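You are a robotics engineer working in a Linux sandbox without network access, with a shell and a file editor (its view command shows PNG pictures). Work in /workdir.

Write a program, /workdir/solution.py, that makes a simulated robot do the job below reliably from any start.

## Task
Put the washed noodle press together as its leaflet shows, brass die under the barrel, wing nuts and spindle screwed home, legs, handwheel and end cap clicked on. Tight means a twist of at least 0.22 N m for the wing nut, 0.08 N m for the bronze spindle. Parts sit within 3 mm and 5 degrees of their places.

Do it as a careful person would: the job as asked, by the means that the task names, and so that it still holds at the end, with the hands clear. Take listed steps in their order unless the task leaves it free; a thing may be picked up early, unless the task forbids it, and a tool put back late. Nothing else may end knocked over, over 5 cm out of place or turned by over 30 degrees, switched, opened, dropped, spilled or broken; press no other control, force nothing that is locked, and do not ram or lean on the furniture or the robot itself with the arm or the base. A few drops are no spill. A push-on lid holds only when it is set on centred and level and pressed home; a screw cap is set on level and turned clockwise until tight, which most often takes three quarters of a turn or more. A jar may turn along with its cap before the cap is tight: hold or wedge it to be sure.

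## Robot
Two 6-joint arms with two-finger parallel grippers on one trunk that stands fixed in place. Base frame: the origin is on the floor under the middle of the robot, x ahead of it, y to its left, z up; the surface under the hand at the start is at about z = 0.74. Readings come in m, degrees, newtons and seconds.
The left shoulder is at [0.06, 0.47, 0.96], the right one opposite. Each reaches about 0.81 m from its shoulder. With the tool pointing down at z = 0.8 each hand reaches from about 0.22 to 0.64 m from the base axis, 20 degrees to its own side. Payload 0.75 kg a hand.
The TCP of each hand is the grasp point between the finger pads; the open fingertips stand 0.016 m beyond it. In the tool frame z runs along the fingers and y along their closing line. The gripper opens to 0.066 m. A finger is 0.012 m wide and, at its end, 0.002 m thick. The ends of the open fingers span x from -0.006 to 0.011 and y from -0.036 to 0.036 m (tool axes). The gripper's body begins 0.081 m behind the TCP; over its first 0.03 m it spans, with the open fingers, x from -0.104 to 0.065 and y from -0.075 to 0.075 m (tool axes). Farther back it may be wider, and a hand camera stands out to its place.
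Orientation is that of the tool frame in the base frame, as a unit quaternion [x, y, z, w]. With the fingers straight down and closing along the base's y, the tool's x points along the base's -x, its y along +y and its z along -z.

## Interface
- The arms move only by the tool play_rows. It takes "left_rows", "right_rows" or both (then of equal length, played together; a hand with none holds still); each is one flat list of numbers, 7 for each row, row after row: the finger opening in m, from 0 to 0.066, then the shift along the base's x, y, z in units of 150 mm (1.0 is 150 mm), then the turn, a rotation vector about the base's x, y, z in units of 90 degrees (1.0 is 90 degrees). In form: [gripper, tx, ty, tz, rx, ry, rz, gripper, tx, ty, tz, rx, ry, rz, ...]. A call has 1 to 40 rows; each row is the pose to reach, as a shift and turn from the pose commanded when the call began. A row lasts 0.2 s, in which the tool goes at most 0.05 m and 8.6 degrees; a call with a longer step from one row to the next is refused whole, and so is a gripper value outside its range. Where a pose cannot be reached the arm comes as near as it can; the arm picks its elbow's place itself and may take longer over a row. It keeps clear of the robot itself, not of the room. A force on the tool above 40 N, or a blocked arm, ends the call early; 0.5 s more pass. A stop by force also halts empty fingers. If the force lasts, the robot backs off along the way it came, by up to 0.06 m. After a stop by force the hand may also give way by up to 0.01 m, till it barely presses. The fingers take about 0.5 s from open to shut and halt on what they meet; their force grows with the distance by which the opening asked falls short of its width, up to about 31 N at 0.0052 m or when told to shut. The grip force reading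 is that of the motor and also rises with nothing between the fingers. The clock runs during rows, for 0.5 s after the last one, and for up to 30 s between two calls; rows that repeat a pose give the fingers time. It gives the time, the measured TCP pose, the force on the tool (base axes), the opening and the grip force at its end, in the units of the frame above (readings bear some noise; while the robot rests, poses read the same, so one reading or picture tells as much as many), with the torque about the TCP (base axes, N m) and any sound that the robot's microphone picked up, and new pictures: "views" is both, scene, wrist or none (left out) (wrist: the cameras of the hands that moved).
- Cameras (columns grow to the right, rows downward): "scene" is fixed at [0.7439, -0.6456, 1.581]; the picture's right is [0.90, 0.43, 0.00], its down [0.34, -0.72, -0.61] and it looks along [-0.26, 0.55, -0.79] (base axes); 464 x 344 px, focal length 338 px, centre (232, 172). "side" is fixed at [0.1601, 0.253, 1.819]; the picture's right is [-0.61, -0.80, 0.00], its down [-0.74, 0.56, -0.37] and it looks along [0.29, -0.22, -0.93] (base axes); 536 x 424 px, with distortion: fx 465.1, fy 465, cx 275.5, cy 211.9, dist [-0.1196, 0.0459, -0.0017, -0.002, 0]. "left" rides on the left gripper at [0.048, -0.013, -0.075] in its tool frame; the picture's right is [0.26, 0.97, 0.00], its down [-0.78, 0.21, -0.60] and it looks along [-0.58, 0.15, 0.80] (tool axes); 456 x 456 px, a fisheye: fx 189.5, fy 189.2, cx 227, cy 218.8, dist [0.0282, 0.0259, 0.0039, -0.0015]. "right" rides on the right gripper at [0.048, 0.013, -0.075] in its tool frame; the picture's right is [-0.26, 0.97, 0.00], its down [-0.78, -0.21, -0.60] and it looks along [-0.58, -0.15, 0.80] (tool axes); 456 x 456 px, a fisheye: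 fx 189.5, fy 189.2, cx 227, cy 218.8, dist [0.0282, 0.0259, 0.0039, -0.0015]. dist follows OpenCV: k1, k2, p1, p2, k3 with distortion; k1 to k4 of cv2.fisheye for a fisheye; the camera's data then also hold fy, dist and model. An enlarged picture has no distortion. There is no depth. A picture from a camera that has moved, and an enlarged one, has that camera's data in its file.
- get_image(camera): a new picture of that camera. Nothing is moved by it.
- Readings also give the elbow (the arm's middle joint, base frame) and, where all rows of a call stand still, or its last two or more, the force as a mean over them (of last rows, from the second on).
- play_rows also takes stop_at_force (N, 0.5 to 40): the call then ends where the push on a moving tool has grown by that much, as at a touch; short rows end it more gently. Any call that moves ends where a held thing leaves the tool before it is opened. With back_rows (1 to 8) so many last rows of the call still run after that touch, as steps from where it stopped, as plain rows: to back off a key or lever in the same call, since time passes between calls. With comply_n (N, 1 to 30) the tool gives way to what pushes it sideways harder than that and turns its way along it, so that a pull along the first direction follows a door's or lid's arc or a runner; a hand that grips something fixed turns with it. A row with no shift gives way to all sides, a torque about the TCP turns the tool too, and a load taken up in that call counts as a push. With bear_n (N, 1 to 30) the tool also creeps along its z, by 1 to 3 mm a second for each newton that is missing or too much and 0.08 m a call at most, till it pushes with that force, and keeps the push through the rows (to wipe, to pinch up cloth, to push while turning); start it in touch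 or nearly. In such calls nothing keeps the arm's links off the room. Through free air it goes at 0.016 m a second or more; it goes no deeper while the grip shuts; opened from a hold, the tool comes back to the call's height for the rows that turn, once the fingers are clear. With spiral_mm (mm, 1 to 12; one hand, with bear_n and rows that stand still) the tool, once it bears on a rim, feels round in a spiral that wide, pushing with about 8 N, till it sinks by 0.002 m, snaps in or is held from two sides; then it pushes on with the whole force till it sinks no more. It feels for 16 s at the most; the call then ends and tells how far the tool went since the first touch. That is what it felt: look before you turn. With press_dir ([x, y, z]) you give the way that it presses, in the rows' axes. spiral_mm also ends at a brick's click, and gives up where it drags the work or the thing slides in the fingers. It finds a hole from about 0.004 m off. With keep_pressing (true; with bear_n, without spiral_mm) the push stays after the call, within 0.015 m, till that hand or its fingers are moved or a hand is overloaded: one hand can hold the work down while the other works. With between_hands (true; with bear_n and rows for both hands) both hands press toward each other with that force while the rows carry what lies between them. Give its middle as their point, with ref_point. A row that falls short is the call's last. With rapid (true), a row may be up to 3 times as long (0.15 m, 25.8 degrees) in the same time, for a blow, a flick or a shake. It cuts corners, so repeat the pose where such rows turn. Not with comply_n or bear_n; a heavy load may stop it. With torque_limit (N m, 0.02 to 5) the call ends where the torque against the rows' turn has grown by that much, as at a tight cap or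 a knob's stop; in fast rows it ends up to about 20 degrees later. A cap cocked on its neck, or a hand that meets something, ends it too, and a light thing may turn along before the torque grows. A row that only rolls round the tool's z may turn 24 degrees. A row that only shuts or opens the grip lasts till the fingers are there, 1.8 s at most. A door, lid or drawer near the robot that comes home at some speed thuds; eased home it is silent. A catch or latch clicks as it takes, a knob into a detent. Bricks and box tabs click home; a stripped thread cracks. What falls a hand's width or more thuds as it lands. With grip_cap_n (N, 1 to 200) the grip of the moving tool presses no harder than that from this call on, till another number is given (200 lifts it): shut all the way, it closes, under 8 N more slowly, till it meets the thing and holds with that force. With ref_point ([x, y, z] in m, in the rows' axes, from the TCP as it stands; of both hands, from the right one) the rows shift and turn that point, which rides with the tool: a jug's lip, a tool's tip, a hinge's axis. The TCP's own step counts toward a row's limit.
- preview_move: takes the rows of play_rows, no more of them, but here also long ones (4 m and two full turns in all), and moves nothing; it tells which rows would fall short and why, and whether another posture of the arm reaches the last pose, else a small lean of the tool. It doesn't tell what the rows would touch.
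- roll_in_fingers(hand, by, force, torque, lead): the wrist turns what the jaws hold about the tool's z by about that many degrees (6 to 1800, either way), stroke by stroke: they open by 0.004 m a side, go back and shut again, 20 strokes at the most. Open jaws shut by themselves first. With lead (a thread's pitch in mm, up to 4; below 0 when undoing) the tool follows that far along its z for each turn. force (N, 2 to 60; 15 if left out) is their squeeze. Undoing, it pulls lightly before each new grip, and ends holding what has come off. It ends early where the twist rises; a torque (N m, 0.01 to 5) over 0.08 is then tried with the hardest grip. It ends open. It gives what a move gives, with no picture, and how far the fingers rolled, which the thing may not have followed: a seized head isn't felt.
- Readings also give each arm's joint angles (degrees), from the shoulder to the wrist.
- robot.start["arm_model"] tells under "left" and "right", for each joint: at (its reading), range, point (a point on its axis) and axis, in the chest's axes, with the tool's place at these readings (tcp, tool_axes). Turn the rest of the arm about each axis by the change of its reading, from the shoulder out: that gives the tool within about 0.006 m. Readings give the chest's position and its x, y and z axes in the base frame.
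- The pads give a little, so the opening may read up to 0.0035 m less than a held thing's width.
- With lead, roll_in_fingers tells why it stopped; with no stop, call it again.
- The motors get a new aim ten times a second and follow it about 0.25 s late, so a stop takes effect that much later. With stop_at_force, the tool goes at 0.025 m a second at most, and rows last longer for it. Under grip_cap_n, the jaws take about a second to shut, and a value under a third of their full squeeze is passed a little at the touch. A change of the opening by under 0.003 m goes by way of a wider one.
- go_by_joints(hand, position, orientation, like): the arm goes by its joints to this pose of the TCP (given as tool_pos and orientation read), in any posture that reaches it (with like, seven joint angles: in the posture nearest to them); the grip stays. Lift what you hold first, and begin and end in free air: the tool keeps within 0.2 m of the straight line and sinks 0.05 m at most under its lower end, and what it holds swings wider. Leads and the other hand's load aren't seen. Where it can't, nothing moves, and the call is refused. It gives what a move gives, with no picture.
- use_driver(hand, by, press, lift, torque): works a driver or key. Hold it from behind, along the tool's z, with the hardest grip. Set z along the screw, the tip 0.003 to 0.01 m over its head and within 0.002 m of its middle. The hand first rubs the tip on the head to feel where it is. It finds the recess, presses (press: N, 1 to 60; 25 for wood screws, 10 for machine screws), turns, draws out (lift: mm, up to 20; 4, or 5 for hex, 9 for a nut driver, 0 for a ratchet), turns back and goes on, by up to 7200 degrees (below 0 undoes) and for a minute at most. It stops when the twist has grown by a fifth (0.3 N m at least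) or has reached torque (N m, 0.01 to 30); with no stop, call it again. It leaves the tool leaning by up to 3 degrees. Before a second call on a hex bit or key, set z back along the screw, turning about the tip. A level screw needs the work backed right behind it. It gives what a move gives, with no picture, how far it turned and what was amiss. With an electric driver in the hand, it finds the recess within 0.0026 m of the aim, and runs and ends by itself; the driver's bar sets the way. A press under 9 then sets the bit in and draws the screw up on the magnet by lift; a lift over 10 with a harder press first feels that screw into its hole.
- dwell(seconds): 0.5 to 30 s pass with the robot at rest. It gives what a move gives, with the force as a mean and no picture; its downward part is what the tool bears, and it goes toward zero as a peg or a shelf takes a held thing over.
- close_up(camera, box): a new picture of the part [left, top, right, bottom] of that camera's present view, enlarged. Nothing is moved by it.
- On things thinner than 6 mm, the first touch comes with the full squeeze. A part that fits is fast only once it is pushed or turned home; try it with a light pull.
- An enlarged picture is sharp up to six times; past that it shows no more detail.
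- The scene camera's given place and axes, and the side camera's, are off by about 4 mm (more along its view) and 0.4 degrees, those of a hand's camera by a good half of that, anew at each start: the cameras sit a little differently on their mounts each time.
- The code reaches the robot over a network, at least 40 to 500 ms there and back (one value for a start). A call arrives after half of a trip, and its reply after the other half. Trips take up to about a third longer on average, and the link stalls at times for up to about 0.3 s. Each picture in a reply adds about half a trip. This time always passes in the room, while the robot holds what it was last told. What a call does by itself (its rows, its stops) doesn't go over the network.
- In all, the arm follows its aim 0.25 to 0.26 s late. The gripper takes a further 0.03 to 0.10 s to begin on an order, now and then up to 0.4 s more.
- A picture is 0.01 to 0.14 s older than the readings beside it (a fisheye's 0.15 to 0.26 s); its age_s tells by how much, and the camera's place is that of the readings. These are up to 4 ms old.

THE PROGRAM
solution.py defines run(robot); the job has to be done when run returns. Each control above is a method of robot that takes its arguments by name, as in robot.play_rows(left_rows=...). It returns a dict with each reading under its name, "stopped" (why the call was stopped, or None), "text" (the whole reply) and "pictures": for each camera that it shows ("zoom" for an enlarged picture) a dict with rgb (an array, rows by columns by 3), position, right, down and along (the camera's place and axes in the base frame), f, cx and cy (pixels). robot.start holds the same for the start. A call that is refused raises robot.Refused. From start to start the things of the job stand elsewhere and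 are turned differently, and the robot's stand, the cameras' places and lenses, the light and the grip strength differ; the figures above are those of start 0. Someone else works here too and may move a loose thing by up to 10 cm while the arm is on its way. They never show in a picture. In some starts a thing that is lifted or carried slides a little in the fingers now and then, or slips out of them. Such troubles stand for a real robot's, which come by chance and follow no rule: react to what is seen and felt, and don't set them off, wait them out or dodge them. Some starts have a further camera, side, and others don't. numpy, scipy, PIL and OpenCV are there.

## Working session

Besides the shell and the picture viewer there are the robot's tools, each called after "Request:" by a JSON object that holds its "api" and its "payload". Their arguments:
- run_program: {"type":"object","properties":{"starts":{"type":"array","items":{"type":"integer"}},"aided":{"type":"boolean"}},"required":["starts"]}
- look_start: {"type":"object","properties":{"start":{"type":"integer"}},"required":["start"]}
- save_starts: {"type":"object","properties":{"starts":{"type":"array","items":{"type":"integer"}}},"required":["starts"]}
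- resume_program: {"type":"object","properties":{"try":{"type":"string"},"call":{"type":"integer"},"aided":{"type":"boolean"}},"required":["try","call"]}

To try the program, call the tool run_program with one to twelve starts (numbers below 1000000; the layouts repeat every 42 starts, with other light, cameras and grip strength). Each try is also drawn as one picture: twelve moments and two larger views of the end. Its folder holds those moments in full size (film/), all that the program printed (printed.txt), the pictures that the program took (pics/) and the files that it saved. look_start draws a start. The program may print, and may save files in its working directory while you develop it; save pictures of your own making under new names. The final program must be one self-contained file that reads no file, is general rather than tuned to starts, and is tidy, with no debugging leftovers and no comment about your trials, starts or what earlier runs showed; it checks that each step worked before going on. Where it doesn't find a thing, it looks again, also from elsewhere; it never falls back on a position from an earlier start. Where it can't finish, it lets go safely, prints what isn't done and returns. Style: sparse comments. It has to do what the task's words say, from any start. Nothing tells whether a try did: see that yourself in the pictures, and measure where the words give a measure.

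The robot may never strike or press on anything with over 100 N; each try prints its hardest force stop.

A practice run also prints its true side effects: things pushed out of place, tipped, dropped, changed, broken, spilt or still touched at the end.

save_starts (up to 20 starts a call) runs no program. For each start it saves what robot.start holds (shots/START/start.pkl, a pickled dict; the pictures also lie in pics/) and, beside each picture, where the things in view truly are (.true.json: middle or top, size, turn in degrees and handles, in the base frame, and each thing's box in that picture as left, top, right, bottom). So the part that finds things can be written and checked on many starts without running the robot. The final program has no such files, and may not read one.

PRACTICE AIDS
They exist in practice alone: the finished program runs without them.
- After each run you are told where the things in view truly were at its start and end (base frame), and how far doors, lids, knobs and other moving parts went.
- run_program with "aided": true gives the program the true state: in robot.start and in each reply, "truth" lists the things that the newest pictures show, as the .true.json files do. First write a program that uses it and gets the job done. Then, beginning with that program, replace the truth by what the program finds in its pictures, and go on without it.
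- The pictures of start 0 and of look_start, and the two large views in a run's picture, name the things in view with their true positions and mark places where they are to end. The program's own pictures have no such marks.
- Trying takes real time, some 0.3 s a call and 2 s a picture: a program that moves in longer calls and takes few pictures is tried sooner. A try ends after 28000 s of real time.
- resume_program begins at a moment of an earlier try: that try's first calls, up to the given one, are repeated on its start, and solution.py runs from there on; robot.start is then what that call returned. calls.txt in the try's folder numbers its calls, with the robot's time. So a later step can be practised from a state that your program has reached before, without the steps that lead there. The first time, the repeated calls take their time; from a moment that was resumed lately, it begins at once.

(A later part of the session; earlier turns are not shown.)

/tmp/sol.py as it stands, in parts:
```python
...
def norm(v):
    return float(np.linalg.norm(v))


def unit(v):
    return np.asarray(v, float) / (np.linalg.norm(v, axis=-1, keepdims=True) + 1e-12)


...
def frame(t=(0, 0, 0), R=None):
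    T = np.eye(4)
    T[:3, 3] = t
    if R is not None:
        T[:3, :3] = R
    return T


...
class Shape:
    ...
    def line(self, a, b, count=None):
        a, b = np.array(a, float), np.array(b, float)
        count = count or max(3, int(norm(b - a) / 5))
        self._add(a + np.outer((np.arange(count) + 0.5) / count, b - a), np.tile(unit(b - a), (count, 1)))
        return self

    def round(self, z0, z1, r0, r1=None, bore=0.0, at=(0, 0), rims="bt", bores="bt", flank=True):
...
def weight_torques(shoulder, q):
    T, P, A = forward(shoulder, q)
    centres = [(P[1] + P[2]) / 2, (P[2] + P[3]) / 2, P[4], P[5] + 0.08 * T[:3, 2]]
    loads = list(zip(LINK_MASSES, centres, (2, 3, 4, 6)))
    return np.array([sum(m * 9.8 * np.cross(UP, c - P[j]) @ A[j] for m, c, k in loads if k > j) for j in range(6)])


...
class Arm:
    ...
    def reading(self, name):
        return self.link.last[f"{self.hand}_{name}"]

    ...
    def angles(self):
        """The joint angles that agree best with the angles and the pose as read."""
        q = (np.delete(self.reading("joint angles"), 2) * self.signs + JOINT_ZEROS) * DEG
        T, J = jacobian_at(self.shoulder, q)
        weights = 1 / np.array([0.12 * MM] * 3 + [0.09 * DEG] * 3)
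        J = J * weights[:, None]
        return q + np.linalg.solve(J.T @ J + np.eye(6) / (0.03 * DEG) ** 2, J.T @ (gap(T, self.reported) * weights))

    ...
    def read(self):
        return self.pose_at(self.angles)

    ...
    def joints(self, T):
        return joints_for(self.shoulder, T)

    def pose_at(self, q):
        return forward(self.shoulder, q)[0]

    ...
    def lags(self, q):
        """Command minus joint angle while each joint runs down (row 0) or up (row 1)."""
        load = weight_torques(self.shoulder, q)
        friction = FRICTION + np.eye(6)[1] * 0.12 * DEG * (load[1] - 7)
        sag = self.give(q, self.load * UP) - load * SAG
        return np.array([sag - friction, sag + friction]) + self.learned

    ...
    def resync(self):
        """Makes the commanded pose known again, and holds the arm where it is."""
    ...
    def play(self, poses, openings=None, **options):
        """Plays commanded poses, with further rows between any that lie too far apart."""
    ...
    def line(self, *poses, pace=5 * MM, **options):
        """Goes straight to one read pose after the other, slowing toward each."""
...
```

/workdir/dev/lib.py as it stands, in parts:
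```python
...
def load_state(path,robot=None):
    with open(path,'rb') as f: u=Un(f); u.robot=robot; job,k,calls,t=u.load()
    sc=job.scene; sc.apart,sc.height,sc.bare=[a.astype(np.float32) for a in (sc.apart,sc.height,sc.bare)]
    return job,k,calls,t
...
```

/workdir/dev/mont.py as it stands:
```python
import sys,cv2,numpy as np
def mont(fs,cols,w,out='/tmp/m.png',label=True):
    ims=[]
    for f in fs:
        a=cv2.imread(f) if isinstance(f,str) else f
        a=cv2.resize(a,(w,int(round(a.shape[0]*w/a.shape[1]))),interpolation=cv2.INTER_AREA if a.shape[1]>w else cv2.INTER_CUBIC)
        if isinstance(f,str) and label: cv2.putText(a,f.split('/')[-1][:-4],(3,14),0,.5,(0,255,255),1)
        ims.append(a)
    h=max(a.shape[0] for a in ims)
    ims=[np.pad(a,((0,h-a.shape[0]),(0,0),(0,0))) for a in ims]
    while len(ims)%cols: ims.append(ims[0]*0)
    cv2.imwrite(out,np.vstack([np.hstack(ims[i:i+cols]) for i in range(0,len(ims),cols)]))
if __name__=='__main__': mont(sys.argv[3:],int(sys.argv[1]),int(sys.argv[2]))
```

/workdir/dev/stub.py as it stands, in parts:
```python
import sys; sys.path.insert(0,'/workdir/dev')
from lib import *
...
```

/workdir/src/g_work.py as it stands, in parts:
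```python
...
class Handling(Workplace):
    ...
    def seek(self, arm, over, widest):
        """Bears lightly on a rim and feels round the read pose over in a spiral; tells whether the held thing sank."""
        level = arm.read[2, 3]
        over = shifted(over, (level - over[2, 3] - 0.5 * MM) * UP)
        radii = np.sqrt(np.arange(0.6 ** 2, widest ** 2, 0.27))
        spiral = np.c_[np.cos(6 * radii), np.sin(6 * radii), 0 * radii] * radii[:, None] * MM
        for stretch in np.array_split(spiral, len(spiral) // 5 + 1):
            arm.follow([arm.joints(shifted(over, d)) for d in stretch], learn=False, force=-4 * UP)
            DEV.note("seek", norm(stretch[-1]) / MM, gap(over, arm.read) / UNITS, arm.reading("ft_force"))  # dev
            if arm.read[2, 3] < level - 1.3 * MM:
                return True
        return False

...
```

```bash
cd /workdir; cat runs/031_start13/exp.txt
```

```text
gbjNone599.2 [-18.8  36.9] [-4.81 -0.66] [ 11.   1. -14.]
gbjNone600.1 [-18.8  36.9] [-6.77 -0.64] [ 19.   1. -21.]
gbjstopped (left hand): the force on the tool passed its limit at 40 N (the readings are from after the stop); the commanded pose is now the measured one601.2 [-18.9  37.1] [-8.7  -0.83] [ 6. -0. -3.]
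gbjstopped (left hand): the force on the tool passed its limit at 40 N (the readings are from after the stop); the commanded pose is now the measured one602.4 [-18.9  37.3] [-10.69  -1.05] [ 8.  0. -2.]
gbjstopped (left hand): the force on the tool passed its limit at 40 N (the readings are from after the stop); the commanded pose is now the measured one603.7 [-18.9  37.9] [-12.72  -1.66] [-16.   1.  -2.]
gbjstopped (left hand): the force on the tool passed its limit at 40 N (the readings are from after the stop); the commanded pose is now the measured one604.9 [-18.9  38.5] [-14.67  -2.25] [-16.   2.  -5.]
gbjstopped (left hand): the force on the tool passed its limit at 40 N (the readings are from after the stop); the commanded pose is now the measured one606.1 [-19.   39.5] [-20.6   -3.26] [-5. -0. -8.]
gbjstopped (left hand): the force on the tool passed its limit at 40 N (the readings are from after the stop); the commanded pose is now the measured one607.3 [-19.7  40.6] [-22.84   0.66] [-11.  -1.  -6.]
gbjstopped (left hand): the force on the tool passed its limit at 40 N (the readings are from after the stop); the commanded pose is now the measured one608.5 [-20.1  41.2] [-25.46   5.06] [-26.   1.   0.]
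gbjstopped (left hand): the force on the tool passed its limit at 40 N (the readings are from after the stop); the commanded pose is now the measured one609.7 [-21.8  44.5] [-26.8    6.75] [-14.  -1.  -3.]
in         [-22.6  47.7] [-28.99   8.56] [27.  1. -4.]
in         [-25.5  52.9] [-29.05   8.35] [27.  1. -4.]
in         [-28.4  58. ] [-29.15   8.26] [25.  1. -0.]
in         [-29.6  64. ] [-30.96   7.25] [25.  1. -8.]
inSTOP     [-30.3  65.9] [-2.45 -0.57] [-1.  0. -8.]
out        [-29.2  61.9] [-1.02 -1.51] [-27.  -2.   3.]
outSTOP    [-28.   60.7] [-2.51 -0.7 ] [-5.  1. -6.]
outSTOP    [-26.9  58.7] [-2.53 -0.79] [ 6. -0. -7.]
outSTOP    [-25.9  56.4] [-2.52 -0.77] [-8.  1. -6.]
```

```bash
cd /workdir; cat > solution.py <<'EOF'
import sys; sys.path.insert(0,'/workdir/dev')
from lib import *
def run(robot):
    job,_,_,_=load_state('/workdir/runs/028_start13/state_5.pkl',robot); job.link.last.update(robot.start)
    arm=job.arms[0]; arm.load=7.6; arm.opening=0.0; arm.resync()
    out=open('exp.txt','w')
    def rep(tag):
        q=arm.angles; lead=arm.joints(arm.command)-q; F=np.array(arm.reading('ft_force'))
        r=rot(UP*-q[0])@F; d=norm((arm.read[:3,3]-arm.shoulder)[:2])
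        print(f'{tag:8s} d{d:.3f} z{arm.read[2,3]:.3f} T{weight_torques(arm.shoulder,q)[1]+7.4*d:.1f}',(q/DEG)[1:3].round(1),(lead/DEG)[1:3].round(2),r.round(0),'model',(arm.lags(q)[:,1]/DEG).round(1),file=out,flush=True)
    E=np.eye(6)*DEG
    def rel(tag,s,e,n=2,w=0,say=True):
        c=arm.joints(arm.command)
        try: arm.play([arm.pose_at(c+(E[1]*s+E[2]*e+E[4]*w)*k) for k in np.linspace(0,1,n+1)[1:]])
        except Stopped: rep(tag+'STOP'); return False
        if say: rep(tag)
        return True
    T0=arm.read.copy(); outw=unit((T0[:3,3]-arm.shoulder)*[1,1,0])
    def goto(d,z):
        T=frame(arm.shoulder*[1,1,0]+outw*d+UP*z,T0[:3,:3])
        try: arm.line(T,pace=.012,learn=False)
        except Stopped: rep('gotoSTOP')
    goto(.5,.93)
    for d in (.5,.56,.6,.63,.66,.68):
        goto(d,.92); rep('at'); q0=arm.angles
        lo,hi=arm.lags(q0); lead=(arm.joints(arm.command)-q0)/DEG
        rel('pre',(lo[1]+hi[1])/2/DEG-.8-lead[1],0,say=False)
        for k in range(10):
            if not rel('up',-.6,0,say=False): break
            if q0[1]-arm.angles[1]>.5*DEG: break
        rep('up'); rel('up2',-1.5,0,4)
        rel('in',-2,4,6)
EOF
```

```text
(no output)
```

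Request:
{"api": "resume_program", "payload": {"try": "028_start13", "call": 333}}

```text
start 13: the program ran to its end; ended at 656 s after 56 calls; force stops 7, the hardest at 40 N; side effects: np table is still touched; picture: runs/032_start13/film.png
truly, at the start (base frame, m): green press base middle [0.495, -0.058, 0.756], turned -90.0 degrees; white catch dish middle [0.318, 0.269, 0.754], turned -161.0 degrees; press table middle [0.532, 0.208, 0.807], turned -90.0 degrees; brass die middle [0.311, -0.018, 0.749], turned -35.0 degrees; black die middle [0.352, -0.119, 0.749], turned -67.0 degrees; white die middle [0.321, -0.274, 0.749], turned -159.0 degrees; orange seal middle [0.325, 0.062, 0.752], turned -90.0 degrees; steel barrel middle [0.311, 0.145, 0.775], turned -19.0 degrees; cream piston middle [0.475, -0.214, 0.778], turned -105.0 degrees; blue barrel lid middle [0.482, -0.296, 0.748], turned -15.0 degrees; green yoke middle [0.665, -0.254, 0.747], turned -86.0 degrees; steel leg middle [0.404, 0.296, 0.775], turned 19.0 degrees; steel leg middle [0.417, 0.171, 0.775], turned -107.0 degrees; steel leg middle [0.484, 0.081, 0.775], turned -109.0 degrees; steel leg middle [0.383, 0.074, 0.775], turned -88.0 degrees; wing nut middle [0.64, -0.103, 0.749], turned -145.0 degrees
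truly, at the end (base frame, m): green press base middle [0.495, -0.058, 0.756], turned -90.0 degrees; white catch dish middle [0.525, -0.059, 0.77], turned 40.0 degrees; press table middle [0.568, 0.061, 0.947], turned 2.0 degrees; brass die middle [0.311, -0.018, 0.749], turned -35.0 degrees; black die middle [0.352, -0.119, 0.749], turned -67.0 degrees; white die middle [0.321, -0.274, 0.749], turned -159.0 degrees; orange seal middle [0.325, 0.062, 0.752], turned -90.0 degrees; steel barrel middle [0.311, 0.145, 0.775], turned -19.0 degrees; cream piston middle [0.475, -0.214, 0.778], turned -105.0 degrees; blue barrel lid middle [0.482, -0.296, 0.748], turned -15.0 degrees; green yoke middle [0.665, -0.254, 0.747], turned -86.0 degrees; steel leg middle [0.489, -0.138, 0.793], turned -20.0 degrees; steel leg middle [0.561, -0.138, 0.792], turned -143.0 degrees; steel leg middle [0.561, 0.022, 0.792], turned -179.0 degrees; steel leg middle [0.489, 0.022, 0.792], turned -118.0 degrees; wing nut middle [0.572, -0.231, 0.749], turned -61.0 degrees
```

```bash
cd /workdir; cat runs/032_start13/exp.txt
```

```text
at       d0.499 z0.922 T10.8 [-49.4  81.7] [-0.58  0.04] [ 4.  1. -0.] model [-3.2 -0.7]
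up       d0.500 z0.929 T10.7 [-50.4  81.9] [-3.6  -0.14] [ 19.  -1. -11.] model [-3.2 -0.7]
up2      d0.500 z0.941 T10.7 [-51.8  81.9] [-3.69 -0.18] [ 14.  -1. -12.] model [-3.2 -0.7]
in       d0.485 z0.940 T10.3 [-54.   85.8] [-3.5  -0.05] [ 19.   0. -10.] model [-3.1 -0.7]
at       d0.559 z0.919 T12.2 [-39.6  64.4] [-0.75 -1.33] [-22.  -1.  -5.] model [-3.6 -0.9]
up       d0.560 z0.928 T12.2 [-40.2  63.8] [-4.21 -0.74] [  0.  -0. -16.] model [-3.6 -0.9]
up2      d0.561 z0.943 T12.1 [-41.7  63.7] [-4.2  -0.62] [  7.   0. -12.] model [-3.6 -0.9]
in       d0.549 z0.946 T11.8 [-44.2  67.3] [-3.74 -0.25] [ 15.   1. -11.] model [-3.5 -0.8]
at       d0.599 z0.919 T13.1 [-31.8  49.6] [-0.63 -1.82] [-26.   0.  -5.] model [-3.9 -1. ]
upSTOP   d0.599 z0.926 T13.1 [-32.1  48.6] [-2.45 -0.66] [-8. -1. -8.] model [-3.9 -1. ]
up       d0.599 z0.926 T13.1 [-32.1  48.6] [-2.45 -0.66] [-8. -1. -8.] model [-3.9 -1. ]
up2      d0.599 z0.926 T13.1 [-32.1  48.5] [-3.96 -0.56] [ 16.  -0. -11.] model [-3.9 -1. ]
inSTOP   d0.587 z0.906 T12.9 [-32.2  51.8] [-2.44 -0.58] [-4. -0. -8.] model [-3.8 -1. ]
at       d0.630 z0.920 T13.9 [-23.4  33.3] [-1.09 -1.01] [-32.   0.  -5.] model [-4.1 -1.1]
upSTOP   d0.629 z0.919 T13.9 [-23.5  33.3] [-2.59 -0.69] [ 1.  0. -6.] model [-4.1 -1.1]
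up       d0.629 z0.919 T13.9 [-23.5  33.3] [-2.59 -0.69] [ 1.  0. -6.] model [-4.1 -1.1]
up2      d0.629 z0.919 T13.9 [-23.5  33.2] [-4.08 -0.58] [  7.  -0. -11.] model [-4.1 -1.1]
inSTOP   d0.625 z0.909 T13.8 [-23.4  34.5] [-2.66 -0.56] [-9. -0. -7.] model [-4.1 -1.1]
at       d0.652 z0.911 T14.5 [-9.7  7.7] [ 0.64 -4.69] [-22.  -0.  -4.] model [-4.3 -1.2]
upSTOP   d0.654 z0.922 T14.5 [-8.8  3.5] [-3.19  0.49] [-7. -1. -6.] model [-4.3 -1.2]
up       d0.654 z0.922 T14.5 [-8.8  3.5] [-3.19  0.49] [-7. -1. -6.] model [-4.3 -1.2]
up2      d0.654 z0.923 T14.5 [-9.3  4.2] [-4.25 -0.19] [  2.   0. -11.] model [-4.3 -1.2]
inSTOP   d0.649 z0.895 T14.5 [-9.2  8.5] [-2.83 -0.59] [-1. -1. -7.] model [-4.3 -1.2]
at       d0.655 z0.926 T14.5 [-7.8  1. ] [-2.86  1.98] [ 2.  1. -3.] model [-4.3 -1.2]
up       d0.654 z0.914 T14.5 [-9.3  6.3] [-2.6 -3.3] [ 18.   1. -10.] model [-4.3 -1.2]
up2      d0.655 z0.917 T14.5 [-9.5  6.2] [-3.97 -3.22] [  2.   0. -14.] model [-4.3 -1.2]
inSTOP   d0.649 z0.898 T14.5 [-9.1  8.4] [-2.89  0.42] [ 2.  1. -5.] model [-4.3 -1.2]
```

```bash
cd /workdir; awk '/STEP 9 /,0' runs/028_start2/log.txt | grep -v -E "locate|host|searched" | head -64 | cut -c1-120
```

```text
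461 851s === STEP 9 piston
461 851s PLAN piston left 7.17 seat tilt 50.00 [0.413 -0.165] [0.558 0.026]
464 863s sight piston 0.78 112 [1.1 -1.1 1.6 -0.9 -0.5 -0.0]
467 867s sight piston 0.79 110 [-0.3 0.4 0.6 -0.3 -0.2 -0.0]
468 869s at grasp [-0.2 -0.1 -0.7 0.0 0.2 0.1]
469 871s width 16.70 33.00
470 874s load 0.36
472 875s feel 0.68 100 [-0.5 0.2 -2.0 -0.1 0.3 0.1]
476 883s feel 0.75 97 [0.3 0.1 -0.2 0.0 1.2 -0.0]
476 883s hover [0.9 0.3 -69.1 -0.3 -1.5 -0.0]
480 887s feel 0.76 95 [0.0 -0.0 0.0 0.0 0.2 -0.0]
480 887s hover [0.5 0.0 -67.4 -0.0 -0.5 0.1]
481 890s above [-2.0 0.8 57.8 0.2 0.7 -0.1]
482 891s above [-0.9 -0.0 57.0 0.1 0.4 -0.1]
483 892s above [-0.8 -0.4 57.2 0.0 0.3 -0.1]
484 894s lowered 51.00 [0.0 -0.6 51.8 0.1 0.2 -0.1]
485 898s lowered -1.50 [0.8 -0.4 2.5 -0.1 -0.2 -0.2]
485 898s inside 2.51 False
488 900s sought 0.00 0.76 27 [-10.4 1.4 -28.0 1.6 8.6 -0.0]
488 900s feel 0.76 27 [28.5 -1.0 9.0 0.3 8.7 -0.4]
488 900s seen at [-8.9 1.2 -25.5 1.3 8.2 -0.6]
488 900s TROUBLE Setback('it did not go in') put<set_down<advance<complete
494 915s sought 0.24 0.55 102 [-1.1 1.9 -27.7 0.5 -1.8 -0.2]
494 915s feel 0.55 102 [24.8 1.5 12.4 -0.4 -1.6 0.8]
494 915s hover [2.2 -0.3 -45.0 -0.2 1.7 0.3]
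498 920s sought 0.34 0.53 98 [-3.5 -0.2 -15.5 -0.3 1.8 0.4]
498 920s feel 0.53 98 [15.0 -1.0 5.2 0.4 1.7 -0.6]
498 920s hover [3.9 -0.2 -47.8 0.1 -1.9 0.0]
502 925s sought 0.34 0.59 69 [-1.7 -0.3 -25.1 -0.3 -0.1 0.0]
502 925s feel 0.59 69 [22.6 -0.8 10.9 0.1 -0.2 -0.2]
502 925s hover [1.4 -0.1 -45.9 0.2 0.2 0.1]
503 929s above [-0.2 -1.2 58.9 -0.0 0.3 -0.0]
504 930s above [0.2 -0.5 59.3 0.2 0.2 -0.2]
505 932s lowered 51.00 [-1.4 -1.4 53.4 0.1 0.0 -0.0]
506 937s lowered -1.50 [-0.7 1.3 -1.5 -0.1 0.1 0.2]
506 937s inside -1.53 False
509 939s sought 0.15 0.40 31 [-19.8 23.0 -9.2 6.8 7.0 -0.1]
509 939s feel 0.40 31 [20.3 17.8 -16.6 -2.7 8.4 4.2]
509 939s seen at [-21.1 24.2 -11.2 6.7 7.2 0.4]
509 939s TROUBLE Setback('it did not go in') put<set_down<advance<complete
511 948s REPLAN True [0.490 0.220]
516 961s sought 0.05 0.12 74 [-3.5 -30.8 -9.5 -9.6 1.8 1.0]
516 961s feel 0.12 74 [-2.5 13.5 29.4 -0.4 -9.1 3.6]
516 961s hover [1.4 2.4 -14.6 -0.0 0.2 0.2]
520 966s sought 0.04 0.13 81 [-2.4 -27.3 -3.2 -8.7 1.5 1.0]
520 966s feel 0.13 81 [-6.9 12.0 23.9 -0.4 -8.2 3.4]
520 966s hover [-0.3 -0.6 -10.9 -0.2 0.2 -0.0]
521 969s above [1.2 0.3 3.3 0.1 -0.2 0.1]
522 970s above [1.3 -0.2 3.9 -0.0 -0.2 0.1]
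523 972s above [-0.9 0.6 1.8 -0.0 -0.1 -0.3]
524 973s lowered -1.50 [-0.0 -0.1 -0.8 0.1 -0.0 0.1]
524 973s inside -0.79 False
525 975s   >> heard: thud
526 977s PLAN piston left 5.52 seat tilt 45.00 [0.490 0.220] [0.558 0.026]
529 982s sight piston 0.07 105 [-0.4 -2.1 0.3 -0.0 0.0 -0.0]
529 982s TROUBLE Setback('it is not where it was') sight<reach_for<take<advance
541 1000s inspect piston 0.01 149 [-1.1 0.1 -0.8 0.1 1.0 -0.0]
609 1116s TROUBLE Setback('it is not to be found') refind<advance<complete
621 1137s inspect piston 0.01 154 [0.3 0.4 0.1 0.5 -0.4 -0.0]
689 1251s TROUBLE Setback('it is not to be found') refind<advance<complete
701 1271s inspect piston 0.01 149 [0.7 -0.2 0.5 -0.3 -0.6 -0.0]
769 1386s TROUBLE Setback('it is not to be found') refind<advance<complete
781 1406s inspect piston 0.01 155 [-0.5 1.9 -1.0 1.6 0.5 0.0]
849 1520s TROUBLE Setback('it is not to be found') refind<advance<complete
```

```bash
cd /workdir; awk '/STEP 13 /,0' runs/028_start18/log.txt | grep -v -E "locate|host" | head -75 | cut -c1-130
```

```text
997 1586s === STEP 13 wing nut
997 1586s PLAN wing nut right 7.16 seat tilt 30.00 [0.412 -0.219] [0.426 0.038]
1001 1603s sight wing nut 0.22 176 [-1.7 -2.1 2.0 0.1 -0.6 -3.8]
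1004 1608s sight wing nut 0.15 174 [1.0 0.2 -0.0 0.1 0.1 -1.8]
1005 1609s at grasp [-0.5 -0.6 -0.2 0.1 -0.0 -0.1]
1006 1611s width 15.20 11.60
1008 1614s TROUBLE Setback('the fingers missed it') reach_for<take<advance<complete
1014 1621s searched wing nut 0.56 [0.402 -0.215] 150.00
1014 1621s searched wing nut 0.49 [0.408 -0.217] 30.00
1014 1621s searched wing nut 0.48 [0.391 -0.214] 136.00
1014 1621s searched wing nut 0.46 [0.414 -0.208] 74.00
1014 1621s searched wing nut 0.40 [0.402 -0.203] 68.00
1020 1631s inspect wing nut 0.13 161 [-0.1 -0.8 -4.9 1.0 -3.4 5.6]
1031 1637s searched wing nut 0.63 [0.403 -0.216] 8.52
1031 1637s searched wing nut 0.56 [0.701 0.211] 44.00
1031 1637s searched wing nut 0.55 [0.742 -0.186] 87.03
1031 1637s searched wing nut 0.54 [0.701 0.200] 118.56
1031 1637s searched wing nut 0.49 [0.739 -0.097] 13.30
1062 1686s searched wing nut 0.61 [0.404 -0.216] -0.61
1062 1686s PLAN wing nut right 7.60 seat tilt 30.00 [0.404 -0.216] [0.426 0.038]
1065 1696s sight wing nut 0.23 176 [-2.4 -3.2 1.4 -0.1 -0.4 -3.7]
1068 1701s sight wing nut 0.14 175 [0.1 -0.6 2.0 0.1 -0.1 1.8]
1069 1702s at grasp [-0.3 -0.2 0.2 -0.1 -0.0 -0.1]
1070 1708s width 26.00 11.60
1072 1712s TROUBLE Setback('the fingers missed it') reach_for<take<advance<complete
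1078 1719s searched wing nut 0.57 [0.409 -0.215] 16.00
1078 1719s searched wing nut 0.47 [0.398 -0.212] 8.00
1078 1719s searched wing nut 0.44 [0.418 -0.215] 36.00
1078 1719s searched wing nut 0.42 [0.414 -0.204] 82.00
1078 1719s searched wing nut 0.38 [0.350 -0.174] 82.00
1084 1729s inspect wing nut 0.16 160 [-0.5 1.3 0.0 1.7 1.2 -2.6]
1095 1734s searched wing nut 0.66 [0.410 -0.215] -5.82
1095 1734s searched wing nut 0.56 [0.701 0.211] 44.00
1095 1734s searched wing nut 0.55 [0.742 -0.186] 87.03
1095 1734s searched wing nut 0.55 [0.701 0.200] 118.41
1095 1734s searched wing nut 0.49 [0.402 -0.209] 107.84
1126 1783s searched wing nut 0.60 [0.411 -0.214] -0.18
1126 1783s PLAN wing nut right 7.47 seat tilt 30.00 [0.411 -0.214] [0.426 0.038]
1129 1794s sight wing nut 0.21 180 [-3.1 -4.6 0.4 -0.0 0.2 -13.1]
1132 1799s sight wing nut 0.16 173 [0.6 -1.2 1.3 0.1 -0.2 2.2]
1133 1801s at grasp [-0.9 0.3 -0.9 -0.2 0.0 0.3]
1134 1803s width 25.60 15.00
1136 1806s TROUBLE Setback('the fingers missed it') reach_for<take<advance<complete
1142 1814s searched wing nut 0.54 [0.417 -0.210] 0.00
1142 1814s searched wing nut 0.52 [0.410 -0.201] 98.00
1142 1814s searched wing nut 0.45 [0.428 -0.209] 44.00
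1142 1814s searched wing nut 0.43 [0.415 -0.198] 98.00
1142 1814s searched wing nut 0.41 [0.405 -0.194] 74.00
1148 1824s inspect wing nut 0.18 170 [-0.4 1.4 0.5 4.0 -0.4 5.7]
1159 1830s searched wing nut 0.61 [0.417 -0.211] 158.15
1159 1830s searched wing nut 0.58 [0.411 -0.202] 87.11
1159 1830s searched wing nut 0.56 [0.701 0.211] 44.00
1159 1830s searched wing nut 0.55 [0.742 -0.186] 87.10
1159 1830s searched wing nut 0.55 [0.701 0.200] 118.49
1190 1878s searched wing nut 0.57 [0.418 -0.209] 157.90
1190 1878s searched wing nut 0.54 [0.407 -0.203] 134.66
1190 1878s searched wing nut 0.50 [0.428 -0.208] 157.90
1190 1878s searched wing nut 0.49 [0.698 0.203] 118.94
1190 1878s searched wing nut 0.48 [0.746 -0.194] 147.95
1211 1916s searched wing nut 0.72 [0.312 0.532] 142.00
1211 1916s TROUBLE Stuck('no hand can take it to its place') advance<complete
1212 1921s PLAN wing nut left 22.53 seat tilt 5.00 [0.312 0.532] [0.426 0.038]
1215 1933s sight wing nut 0.13 166 [11.3 4.7 0.7 0.2 -0.1 -1.1]
1218 1937s sight wing nut 0.12 175 [3.5 2.0 1.8 0.0 -0.3 -0.7]
1219 1940s at grasp [0.4 -0.6 0.4 0.2 -0.0 0.2]
1220 1942s width 39.70 13.20
1221 1945s load 0.00
1223 1946s sought 0.11 0.12 158 [-4.6 -2.2 -5.3 3.5 -2.0 -1.9]
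1223 1946s feel 0.11 179 [-0.9 -0.9 -3.1 -0.3 0.8 -5.2]
1228 1958s sought 0.15 0.19 152 [2.9 0.4 6.8 3.9 2.5 -3.5]
1228 1958s feel 0.15 169 [1.8 0.5 -0.8 -0.5 0.3 -4.5]
1228 1958s hover [-7.1 -7.9 -19.7 -1.1 0.2 -4.8]
1232 1962s sought 0.15 0.19 174 [-1.3 2.1 1.9 4.6 3.2 -9.6]
1232 1962s feel 0.15 173 [0.5 -0.2 0.2 0.3 0.3 3.8]
1232 1962s hover [-3.9 -4.5 -20.2 0.1 0.5 3.4]
```

View /workdir/runs/028_start18/film.png

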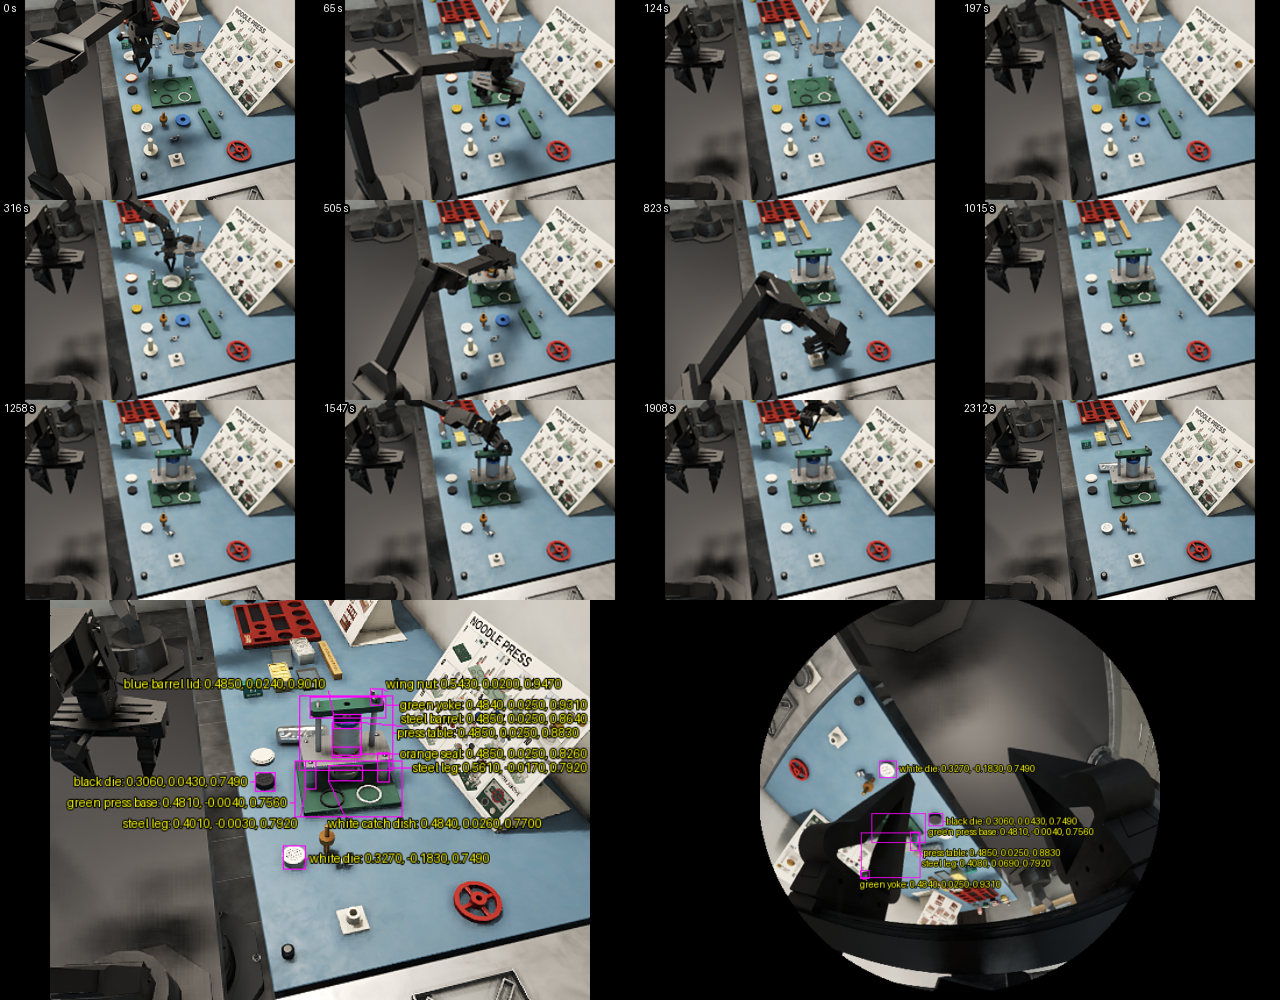

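```bash
cd /workdir; awk '/STEP 12 /,/STEP 13 /' runs/028_start18/log.txt | grep -v -E "locate|host|stroke|watch|gain" | head -50 | cut -c1-130; cd runs/028_start18/dbg; ls | awk -F_ '$1>=540 && $1<=680' | tr '\n' ' '
```

```text
518 803s === STEP 12 wing nut
518 803s PLAN wing nut right 8.98 seat tilt 45.00 [0.418 -0.244] [0.542 0.029]
522 817s sight wing nut 0.49 175 [-1.9 -2.3 0.4 0.1 -0.3 -0.6]
525 821s sight wing nut 0.52 173 [-0.3 0.5 -0.2 0.1 -0.2 -0.4]
526 823s at grasp [0.3 -0.2 1.4 -0.0 -0.2 0.2]
527 824s width 37.40 13.90
528 827s   >> stopped in row 9 (right hand): the held thing left the tool; the commanded pose is now the measured one
529 828s TROUBLE Stopped('the right arm was stopped (stopped in row 9 (right hand): the held thing left the play<follow<line<lift
536 837s searched wing nut 0.57 [0.413 -0.219] 30.00
536 837s searched wing nut 0.52 [0.408 -0.220] 150.00
536 837s searched wing nut 0.44 [0.399 -0.215] 16.00
536 837s searched wing nut 0.44 [0.421 -0.214] 74.00
536 837s searched wing nut 0.39 [0.415 -0.213] 158.00
547 844s searched wing nut 0.61 [0.412 -0.220] 15.05
547 844s searched wing nut 0.56 [0.701 0.211] 44.00
547 844s searched wing nut 0.55 [0.742 -0.186] 87.09
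547 844s searched wing nut 0.55 [0.701 0.200] 118.45
547 844s searched wing nut 0.51 [0.408 -0.214] 48.79
578 893s searched wing nut 0.63 [0.413 -0.219] 22.23
578 893s PLAN wing nut right 8.75 seat tilt 45.00 [0.413 -0.219] [0.542 0.029]
581 905s sight wing nut 0.23 171 [-4.9 1.4 -0.9 -0.0 0.2 -13.3]
581 905s TROUBLE Setback('it is not where it was') sight<reach_for<take<advance
587 913s searched wing nut 0.65 [0.414 -0.221] 30.00
587 913s searched wing nut 0.51 [0.407 -0.221] 142.00
587 913s searched wing nut 0.51 [0.418 -0.216] 36.00
587 913s searched wing nut 0.44 [0.416 -0.210] 90.00
587 913s searched wing nut 0.39 [0.402 -0.214] 128.00
593 924s inspect wing nut 0.18 159 [1.0 -0.9 0.8 -3.6 -3.4 -0.4]
604 929s searched wing nut 0.61 [0.412 -0.220] 19.70
604 929s searched wing nut 0.56 [0.701 0.211] 44.00
604 929s searched wing nut 0.55 [0.741 -0.186] 86.99
604 929s searched wing nut 0.55 [0.701 0.200] 118.39
604 929s searched wing nut 0.51 [0.408 -0.214] 48.97
635 978s searched wing nut 0.63 [0.413 -0.219] 28.30
635 978s PLAN wing nut right 8.64 seat tilt 45.00 [0.413 -0.219] [0.542 0.029]
638 990s sight wing nut 0.18 173 [-5.9 0.6 -1.0 -0.1 0.1 -2.5]
638 990s TROUBLE Setback('it is not where it was') sight<reach_for<take<advance
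644 997s searched wing nut 0.64 [0.414 -0.222] 30.00
644 997s searched wing nut 0.51 [0.406 -0.220] 166.00
644 997s searched wing nut 0.47 [0.419 -0.216] 36.00
644 997s searched wing nut 0.45 [0.415 -0.211] 98.00
644 997s searched wing nut 0.42 [0.401 -0.216] -24.00
650 1008s inspect wing nut 0.18 159 [2.4 -2.8 -0.0 3.6 -6.1 0.1]
661 1013s searched wing nut 0.61 [0.412 -0.220] 19.83
661 1013s searched wing nut 0.56 [0.701 0.212] 44.00
661 1013s searched wing nut 0.55 [0.741 -0.186] 86.99
661 1013s searched wing nut 0.55 [0.701 0.200] 118.24
661 1013s searched wing nut 0.51 [0.408 -0.214] 49.02
692 1062s searched wing nut 0.62 [0.412 -0.219] 24.79
692 1062s PLAN wing nut right 8.68 seat tilt 45.00 [0.412 -0.219] [0.542 0.029]
0552_overlook0.jpg 0557_overlook0.jpg 0562_overlook0.jpg 0568_overlook0.jpg 0573_overlook0.jpg 0578_overlook0.jpg 0581_sight0.jpg 0587_overlook0.jpg 0590_overlook0.jpg 0593_inspect0.jpg 0609_overlook0.jpg 0614_overlook0.jpg 0619_overlook0.jpg 0625_overlook0.jpg 0630_overlook0.jpg 0635_overlook0.jpg 0638_sight0.jpg 0644_overlook0.jpg 0647_overlook0.jpg 0650_inspect0.jpg 0666_overlook0.jpg 0671_overlook0.jpg 0676_overlook0.jpg 
```

```bash
cd /workdir/runs/028_start18/dbg; python3 /workdir/dev/mont.py 3 450 0522_sight0.jpg 0525_sight0.jpg 0581_sight0.jpg 0593_inspect0.jpg 0638_sight0.jpg 1004_sight0.jpg; cd /workdir; grep -h -A3 "PLAN wing" runs/028_start*/log.txt | grep -E "PLAN" | cut -d' ' -f3-12 | sort | uniq | head -0; for s in 0 5 13 15 17 18; do echo $s $(grep -A9 "PLAN wing" runs/028_start$s/log.txt | grep -E " width | feel " | awk '{if($3=="width")printf "| w%s f%s ",$4,$5; else printf "%s %s %s %s %s %s",$6,$7,$8,$9,$10,$11}' | cut -c1-200); done
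```

```text
0 | w37.30 f14.20 [0.8 0.5 -1.6 -2.1 2.4 -0.5][1.0 0.2 0.5 -1.4 4.8 -0.5]| w16.80 f30.70 [-0.0 -0.6 -0.4 -1.9 -0.4 -2.7][-0.6 0.4 0.9 0.4 -0.6 1.4]
5 | w37.20 f12.70 [0.8 -0.6 1.0 -7.0 3.2 -3.9][0.8 -0.1 0.4 -0.4 3.0 -0.3]| w37.40 f15.70 [-0.5 0.0 0.7 -5.3 -0.6 -4.5][0.1 -0.3 1.0 -1.7 2.6 -1.5]
13 | w16.70 f33.30 [0.6 0.5 -2.6 1.8 -0.7 1.9][0.6 -0.4 -0.8 -0.4 -0.6 -1.1]
15 | w37.40 f16.80 [-0.4 0.6 3.3 2.9 6.7 1.5][0.7 0.0 -0.2 -0.0 3.0 0.1]| w37.50 f12.60 [0.1 -0.3 -0.8 0.4 -0.2 -1.5][0.3 -0.0 -0.2 -0.2 0.5 0.4]| w37.00 f16.20 [-1.7 0.4 1.4 -1.3 -0.1 -1.6]
17 | w17.10 f32.90 [-1.0 -0.1 1.1 -3.8 -0.3 -4.4][0.6 0.4 -1.3 3.1 0.8 2.6]| w16.90 f33.00 [-0.5 -0.2 -0.4 -1.4 -1.0 -0.7][0.3 0.1 -0.5 1.2 0.4 0.9]
18 | w37.40 f13.90 | w37.20 f13.60 [-0.3 0.2 -0.2 -2.1 0.1 -2.0][-1.4 -0.8 2.3 -5.2 -2.3 -5.7]| w15.20 f11.60 | w26.00 f11.60 | w25.60 f15.00 | w39.70 f13.20 [-0.9 -0.9 -3.1 -0.3 0.8 -5.2][1.8 0.5 -0.8 -
```

View /tmp/m.png

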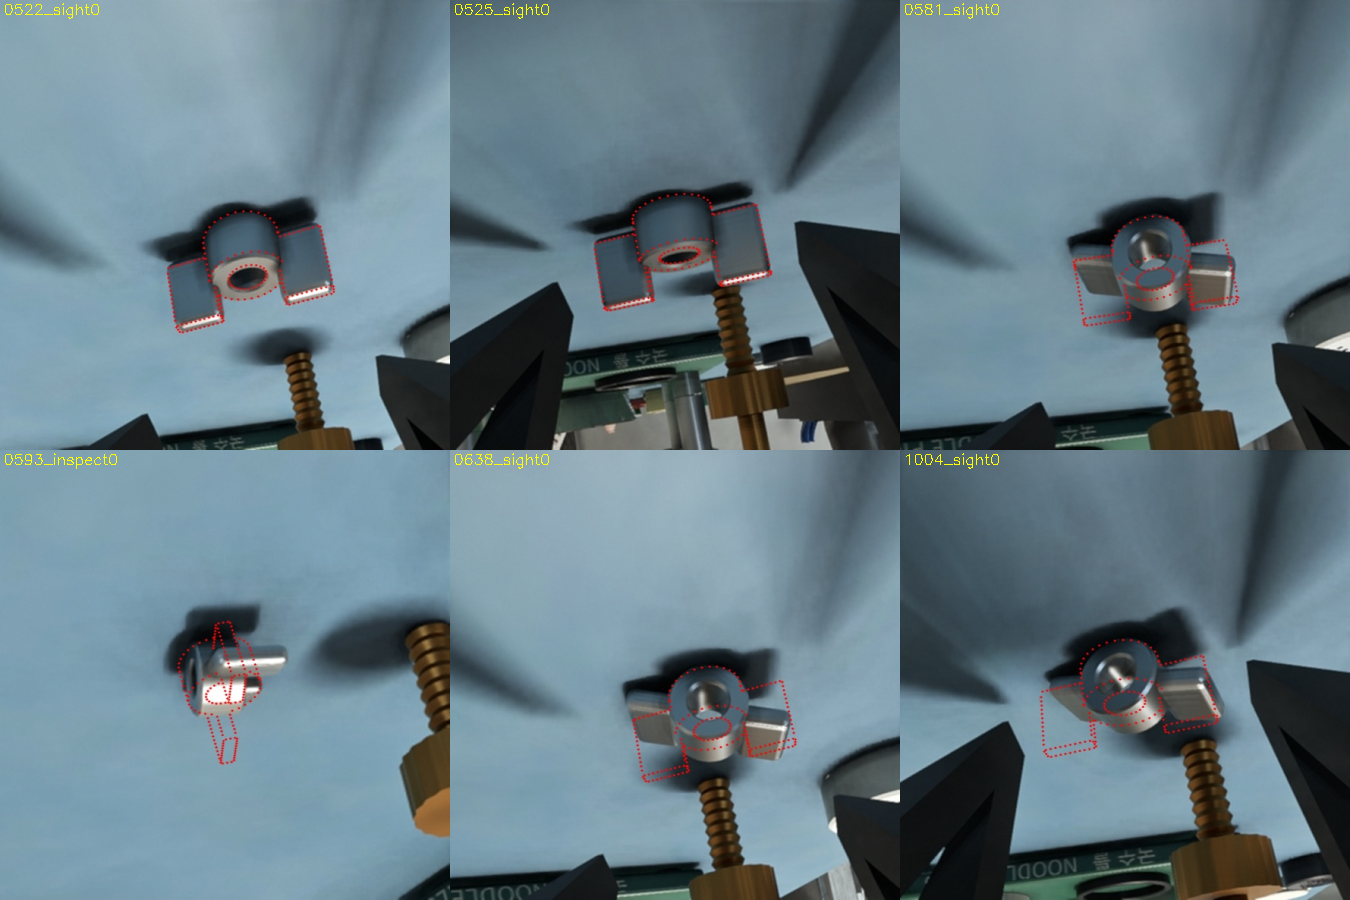

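```bash
cd /workdir; for s in 0 5 15 17; do echo == $s; python3 - <<EOF
import re
L=open('runs/028_start$s/log.txt').read().split('\n'); out='';n=0
for l in L:
    w=l.split()
    if len(w)<3: continue
    if w[2]=='===':
        print(out); out=f'{w[1]:>6} {" ".join(w[5:])[:6]:6}'; n=0
    elif w[2]=='PLAN': i=w.index('tilt'); out+=f' |{w[i-3][0]}{w[i+1][:-3]}{w[i-1][0]}'
    elif w[2]=='seek': out=re.sub(r' sk[\d.]+$','',out)+' sk'+w[3][:3]
    elif w[2]=='seen': out+=' seen'+' '.join(w[4:7])+']'
    elif w[2]=='inspect': i=[k for k,x in enumerate(w) if x[0]=='['][0]; out+=f' I{w[i-2]}'+' '.join(w[i:i+3])+']'
    elif w[2]=='TROUBLE': out+=' !!'
    elif w[2]=='pressed': out+=' p'+w[3]
    elif w[2]=='gain': out=re.sub(r' g\d+$','',out); n+=1; out+=f' g{n}'
print(out[:200])
EOF
done 2>&1 | cut -c1-210
```

```text
== 0

   77s leg    |r50s p6 seen[-0.8 -0.6 -0.1] I0.71[-0.1 -0.3 -0.2]
  147s leg    |l40s p6 seen[2.4 -0.7 0.5] I0.59[-0.0 0.6 1.0]
  217s leg    |l30s p6 seen[-0.6 0.5 -0.2] I0.71[-1.4 1.1 3.6] I0.64[-1.1 1.1 2.1]
  277s leg    |l15s p6 seen[-0.6 0.6 0.6] I0.69[-0.8 0.0 1.9]
  333s dish   |l27s seen[0.6 -0.3 1.2] I0.71[0.1 0.2 1.1]
  386s table  |l45s p6 seen[-0.4 -0.4 -0.8] I0.68[0.3 -0.0 -0.1]
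  453s seal   |l45s seen[0.3 0.0 4.1] I0.77[0.6 0.0 0.2]
  521s brass  |l45s sk2.0 seen[1.1 4.5 -4.7] !! !! |l45s sk1.2 seen[-0.6 -0.5 4.9] !! seen[1.3 -2.3 6.9] !! |l45s seen[1.1 -2.4 7.6] !! seen[0.6 4.6 -4.1] !! |l45s sk1.2 seen[-1.0 6.1 -2.5] !! !! |l45s seen[0.5
  952s barrel |l40s seen[1.1 0.1 2.3] I0.77[-1.9 0.0 -0.8]
 1005s piston |r55s seen[-0.5 0.9 0.9] I0.64[-1.5 0.1 0.7]
 1071s lid    |r45s sk3.0 seen[1.3 -0.3 3.6] I0.83[1.1 -0.3 -0.1]
 1143s yoke   |r50s seen[0.9 0.2 0.3] I0.67[-0.1 0.1 0.1]
 1203s wing n |r55s sk1.2 seen[2.4 1.5 0.5] I0.59[-0.3 0.8 0.7] g47
 1892s wing n |r35s seen[0.6 0.9 -0.5] I0.55[-0.6 0.5 -0.4] g34
 2486s spindl |r45s seen[1.1 0.3 -0.5] I0.78[0.6 -0.0 -0.2]
 2794s handwh |r50s p6 seen[0.3 0.3 0.0] I0.74[0.7 0.2 0.2]
 2862s end ca |r50s sk3.3 p6 p11 seen[-2.8 -2.6 0.5] I0.56[1.0 0.6 -0.2]
 2942s black  |r30s sk2.1 seen[0.8 0.8 5.3] !! sk2.1 seen[-0.2 1.2 5.2] !! |r25s sk1.2 seen[0.4 0.6 2.1] I0.75[0.7 -0.3 -0.2]
 3115s white  |r35s sk1.2 seen[0.4 1.1 1.6] I0.82[0.3 0.9 0.0]
== 5

   76s leg    |l45s p6 seen[-0.4 0.1 -0.0] I0.64[-0.4 0.7 0.6]
  140s leg    |l35s p6 seen[-0.5 0.5 0.5] I0.63[0.1 0.1 0.3]
  194s leg    |l15s p6 seen[-0.9 0.0 0.8] I0.67[-0.7 0.1 1.7]
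  242s leg    |l0s seen[-0.6 0.3 0.2] I0.72[-0.4 0.1 1.2]
  287s dish   |l21s seen[0.8 -0.7 0.7] I0.76[0.5 -0.1 1.1]
  333s table  |l0r |l50s sk1.2 p6 seen[0.2 -0.1 -1.3] I0.69[0.0 -0.3 -0.4]
  435s seal   |l45s seen[0.6 -0.0 1.9] I0.83[0.7 0.0 0.1]
  482s brass  |l45s seen[0.7 -0.3 3.8] I0.76[0.5 0.1 0.0]
  542s barrel |l30s sk2.1 seen[0.9 -0.6 4.0] !! seen[0.4 0.3 -1.5] I0.76[-1.9 1.3 -2.5]
  617s piston |l45s seen[0.6 -2.2 1.9] I0.77[0.6 -3.4 1.1]
  665s lid    |l30s seen[1.5 -1.1 0.6] I0.63[1.1 -1.3 -0.4]
  713s yoke   |r35r |l30s sk1.6 seen[0.2 1.0 0.6] I0.77[-0.3 -0.1 0.1]
  857s wing n |r55s sk1.2 seen[2.0 1.0 0.8] I0.63[-1.0 -1.4 0.9] g46
 1489s wing n |r40s seen[1.1 -0.2 -0.3] I0.61[0.8 -0.6 0.1] g26
 1929s spindl |r55s seen[1.7 0.5 -0.2] I0.81[0.5 0.4 -0.7]
 2201s handwh |r55s sk1.2 p6 seen[-0.1 0.0 -0.1] I0.73[-0.0 -0.3 0.3]
 2269s end ca |r55s sk4.3 p6 p11 seen[3.7 1.7 -0.4] I0.53[1.2 1.0 -0.2]
 2344s black  |r30s sk2.1 seen[0.9 -0.6 3.8] !! sk2.1 seen[0.9 -0.2 3.5] !! |r25s seen[-0.4 0.0 2.9] I0.77[-0.8 0.8 0.2]
 2486s white  |r35s seen[1.0 0.7 0.9] I0.86[1.0 -0.5 0.2]
== 15

   68s leg    |l25s p6 seen[-0.3 0.5 1.6] I0.63[-0.3 0.6 2.6]
  127s leg    |l10s sk2.0 p6 seen[-0.6 -0.1 0.8] I0.58[-0.6 0.3 1.9]
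  180s leg    |l5s p6 p11 seen[-0.6 0.0 0.4] I0.58[-0.2 -0.3 0.4]
  229s leg    |l5s p6 seen[-0.8 0.3 0.7] I0.60[-0.2 0.2 1.4]
  275s dish   |l19s seen[0.4 -0.5 1.0] I0.75[0.8 0.2 0.8]
  317s table  |l5s sk1.2 p6 seen[0.3 1.3 0.8] I0.66[0.3 1.3 -0.4]
  364s seal   |l5s seen[-0.0 0.4 0.3] I0.73[-0.2 0.5 -1.2]
  413s brass  |l5s seen[-0.5 0.6 1.5] I0.79[-1.2 1.7 2.1]
  459s barrel |l10s sk1.2 seen[-0.7 1.2 -0.0] I0.66[-0.3 1.1 -0.8]
  512s piston |l50s seen[1.8 1.0 1.6] I0.62[2.4 0.2 1.3]
  560s lid    |r55s sk1.2 seen[0.9 1.0 2.7] I0.75[-0.4 0.2 1.1]
  616s yoke   |r55s seen[0.3 -0.6 0.3] I0.76[0.2 0.4 -0.1]
  670s wing n |l25s seen[0.7 -0.5 1.3] I0.46[-0.8 0.6 1.0] g24
 1077s wing n |r5r !! I0.01[0.4 0.7 2.6] |r5r |l15s seen[1.5 -0.2 -4.1] I0.51[0.1 0.3 0.6] g28
 1574s spindl |r55s seen[0.5 0.7 -0.1] I0.79[0.6 0.1 -0.8]
 1830s handwh |r55s p6 seen[-0.1 0.1 -0.4] I0.74[0.2 0.1 -0.4]
 1888s end ca |r55s sk3.3 p6 seen[2.2 2.2 -0.0] I0.53[1.0 1.1 -0.2]
 1949s black  |l35s seen[-7.2 -4.8 -11.6] !! !! |l25s seen[-0.1 -0.8 1.7] I0.59[-0.7 -0.4 -0.3]
 2070s white  |l25s sk2.1 seen[1.0 0.3 2.5] I0.75[-1.2 0.9 0.7]
== 17

   74s leg    |r40s |l25s p6 seen[-0.6 0.4 -0.0] I0.62[-0.6 0.6 1.7]
  179s leg    |l5r |r25s p6 seen[-0.1 0.3 -0.5] I0.69[-0.4 0.2 0.0]
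  289s leg    |l10s p6 seen[-0.6 0.4 0.5] I0.63[-0.6 0.3 1.9]
  342s leg    |l40s sk1.2 p6 p11 seen[-1.1 0.8 0.3] I0.51[0.6 1.1 -0.3]
  404s dish   |l27s seen[0.2 -1.2 1.4] I0.70[0.7 -0.8 1.3]
  454s table  |l45s p6 seen[-0.1 -0.2 -1.5] I0.64[-0.2 -0.5 -0.3]
  513s seal   |r45s |r45s seen[0.0 1.0 3.9] I0.81[0.1 0.6 -0.0]
  602s brass  |r45s seen[0.4 0.3 4.2] I0.71[0.5 -0.0 -0.2]
  656s barrel |l35s seen[1.5 -0.4 0.8] I0.63[-0.0 2.8 -2.6]
  717s piston |r40s seen[1.8 1.3 1.3] I0.61[2.8 -0.2 1.6]
  775s lid    |r40s sk1.2 seen[1.0 1.1 2.5] I0.82[0.3 0.5 0.8]
  831s yoke   |r50s sk2.8 seen[0.1 0.2 5.6] !! sk3.0 seen[0.7 0.4 1.6] I0.77[0.2 -0.5 0.9]
  943s wing n |r50s sk1.2 seen[-2.3 -0.5 1.1] I0.55[-0.3 0.3 0.5] g29
 1415s wing n |r30s seen[0.3 0.3 0.0] I0.58[0.2 0.6 -0.7] g25
 1842s spindl |r40s seen[0.6 1.3 -0.2] I0.84[-0.2 1.4 -0.3]
 2110s handwh |r45s p6 seen[-0.1 0.1 0.2] I0.75[-0.1 0.2 0.1]
 2167s end ca |r45s sk3.3 p6 p11 seen[3.4 1.5 -0.5] I0.56[0.5 -0.1 0.3]
 2235s black  |r25s seen[1.1 1.0 1.0] I0.70[-1.0 0.9 -0.3]
 2281s white  |l25s sk2.1 seen[0.3 -1.1 3.3] !! sk1.2 seen[0.1 -1.1 3.5] !! |l25s seen[-0.1 -1.0 1.9] I0.78[-0.9 -0.7 0.6]
```

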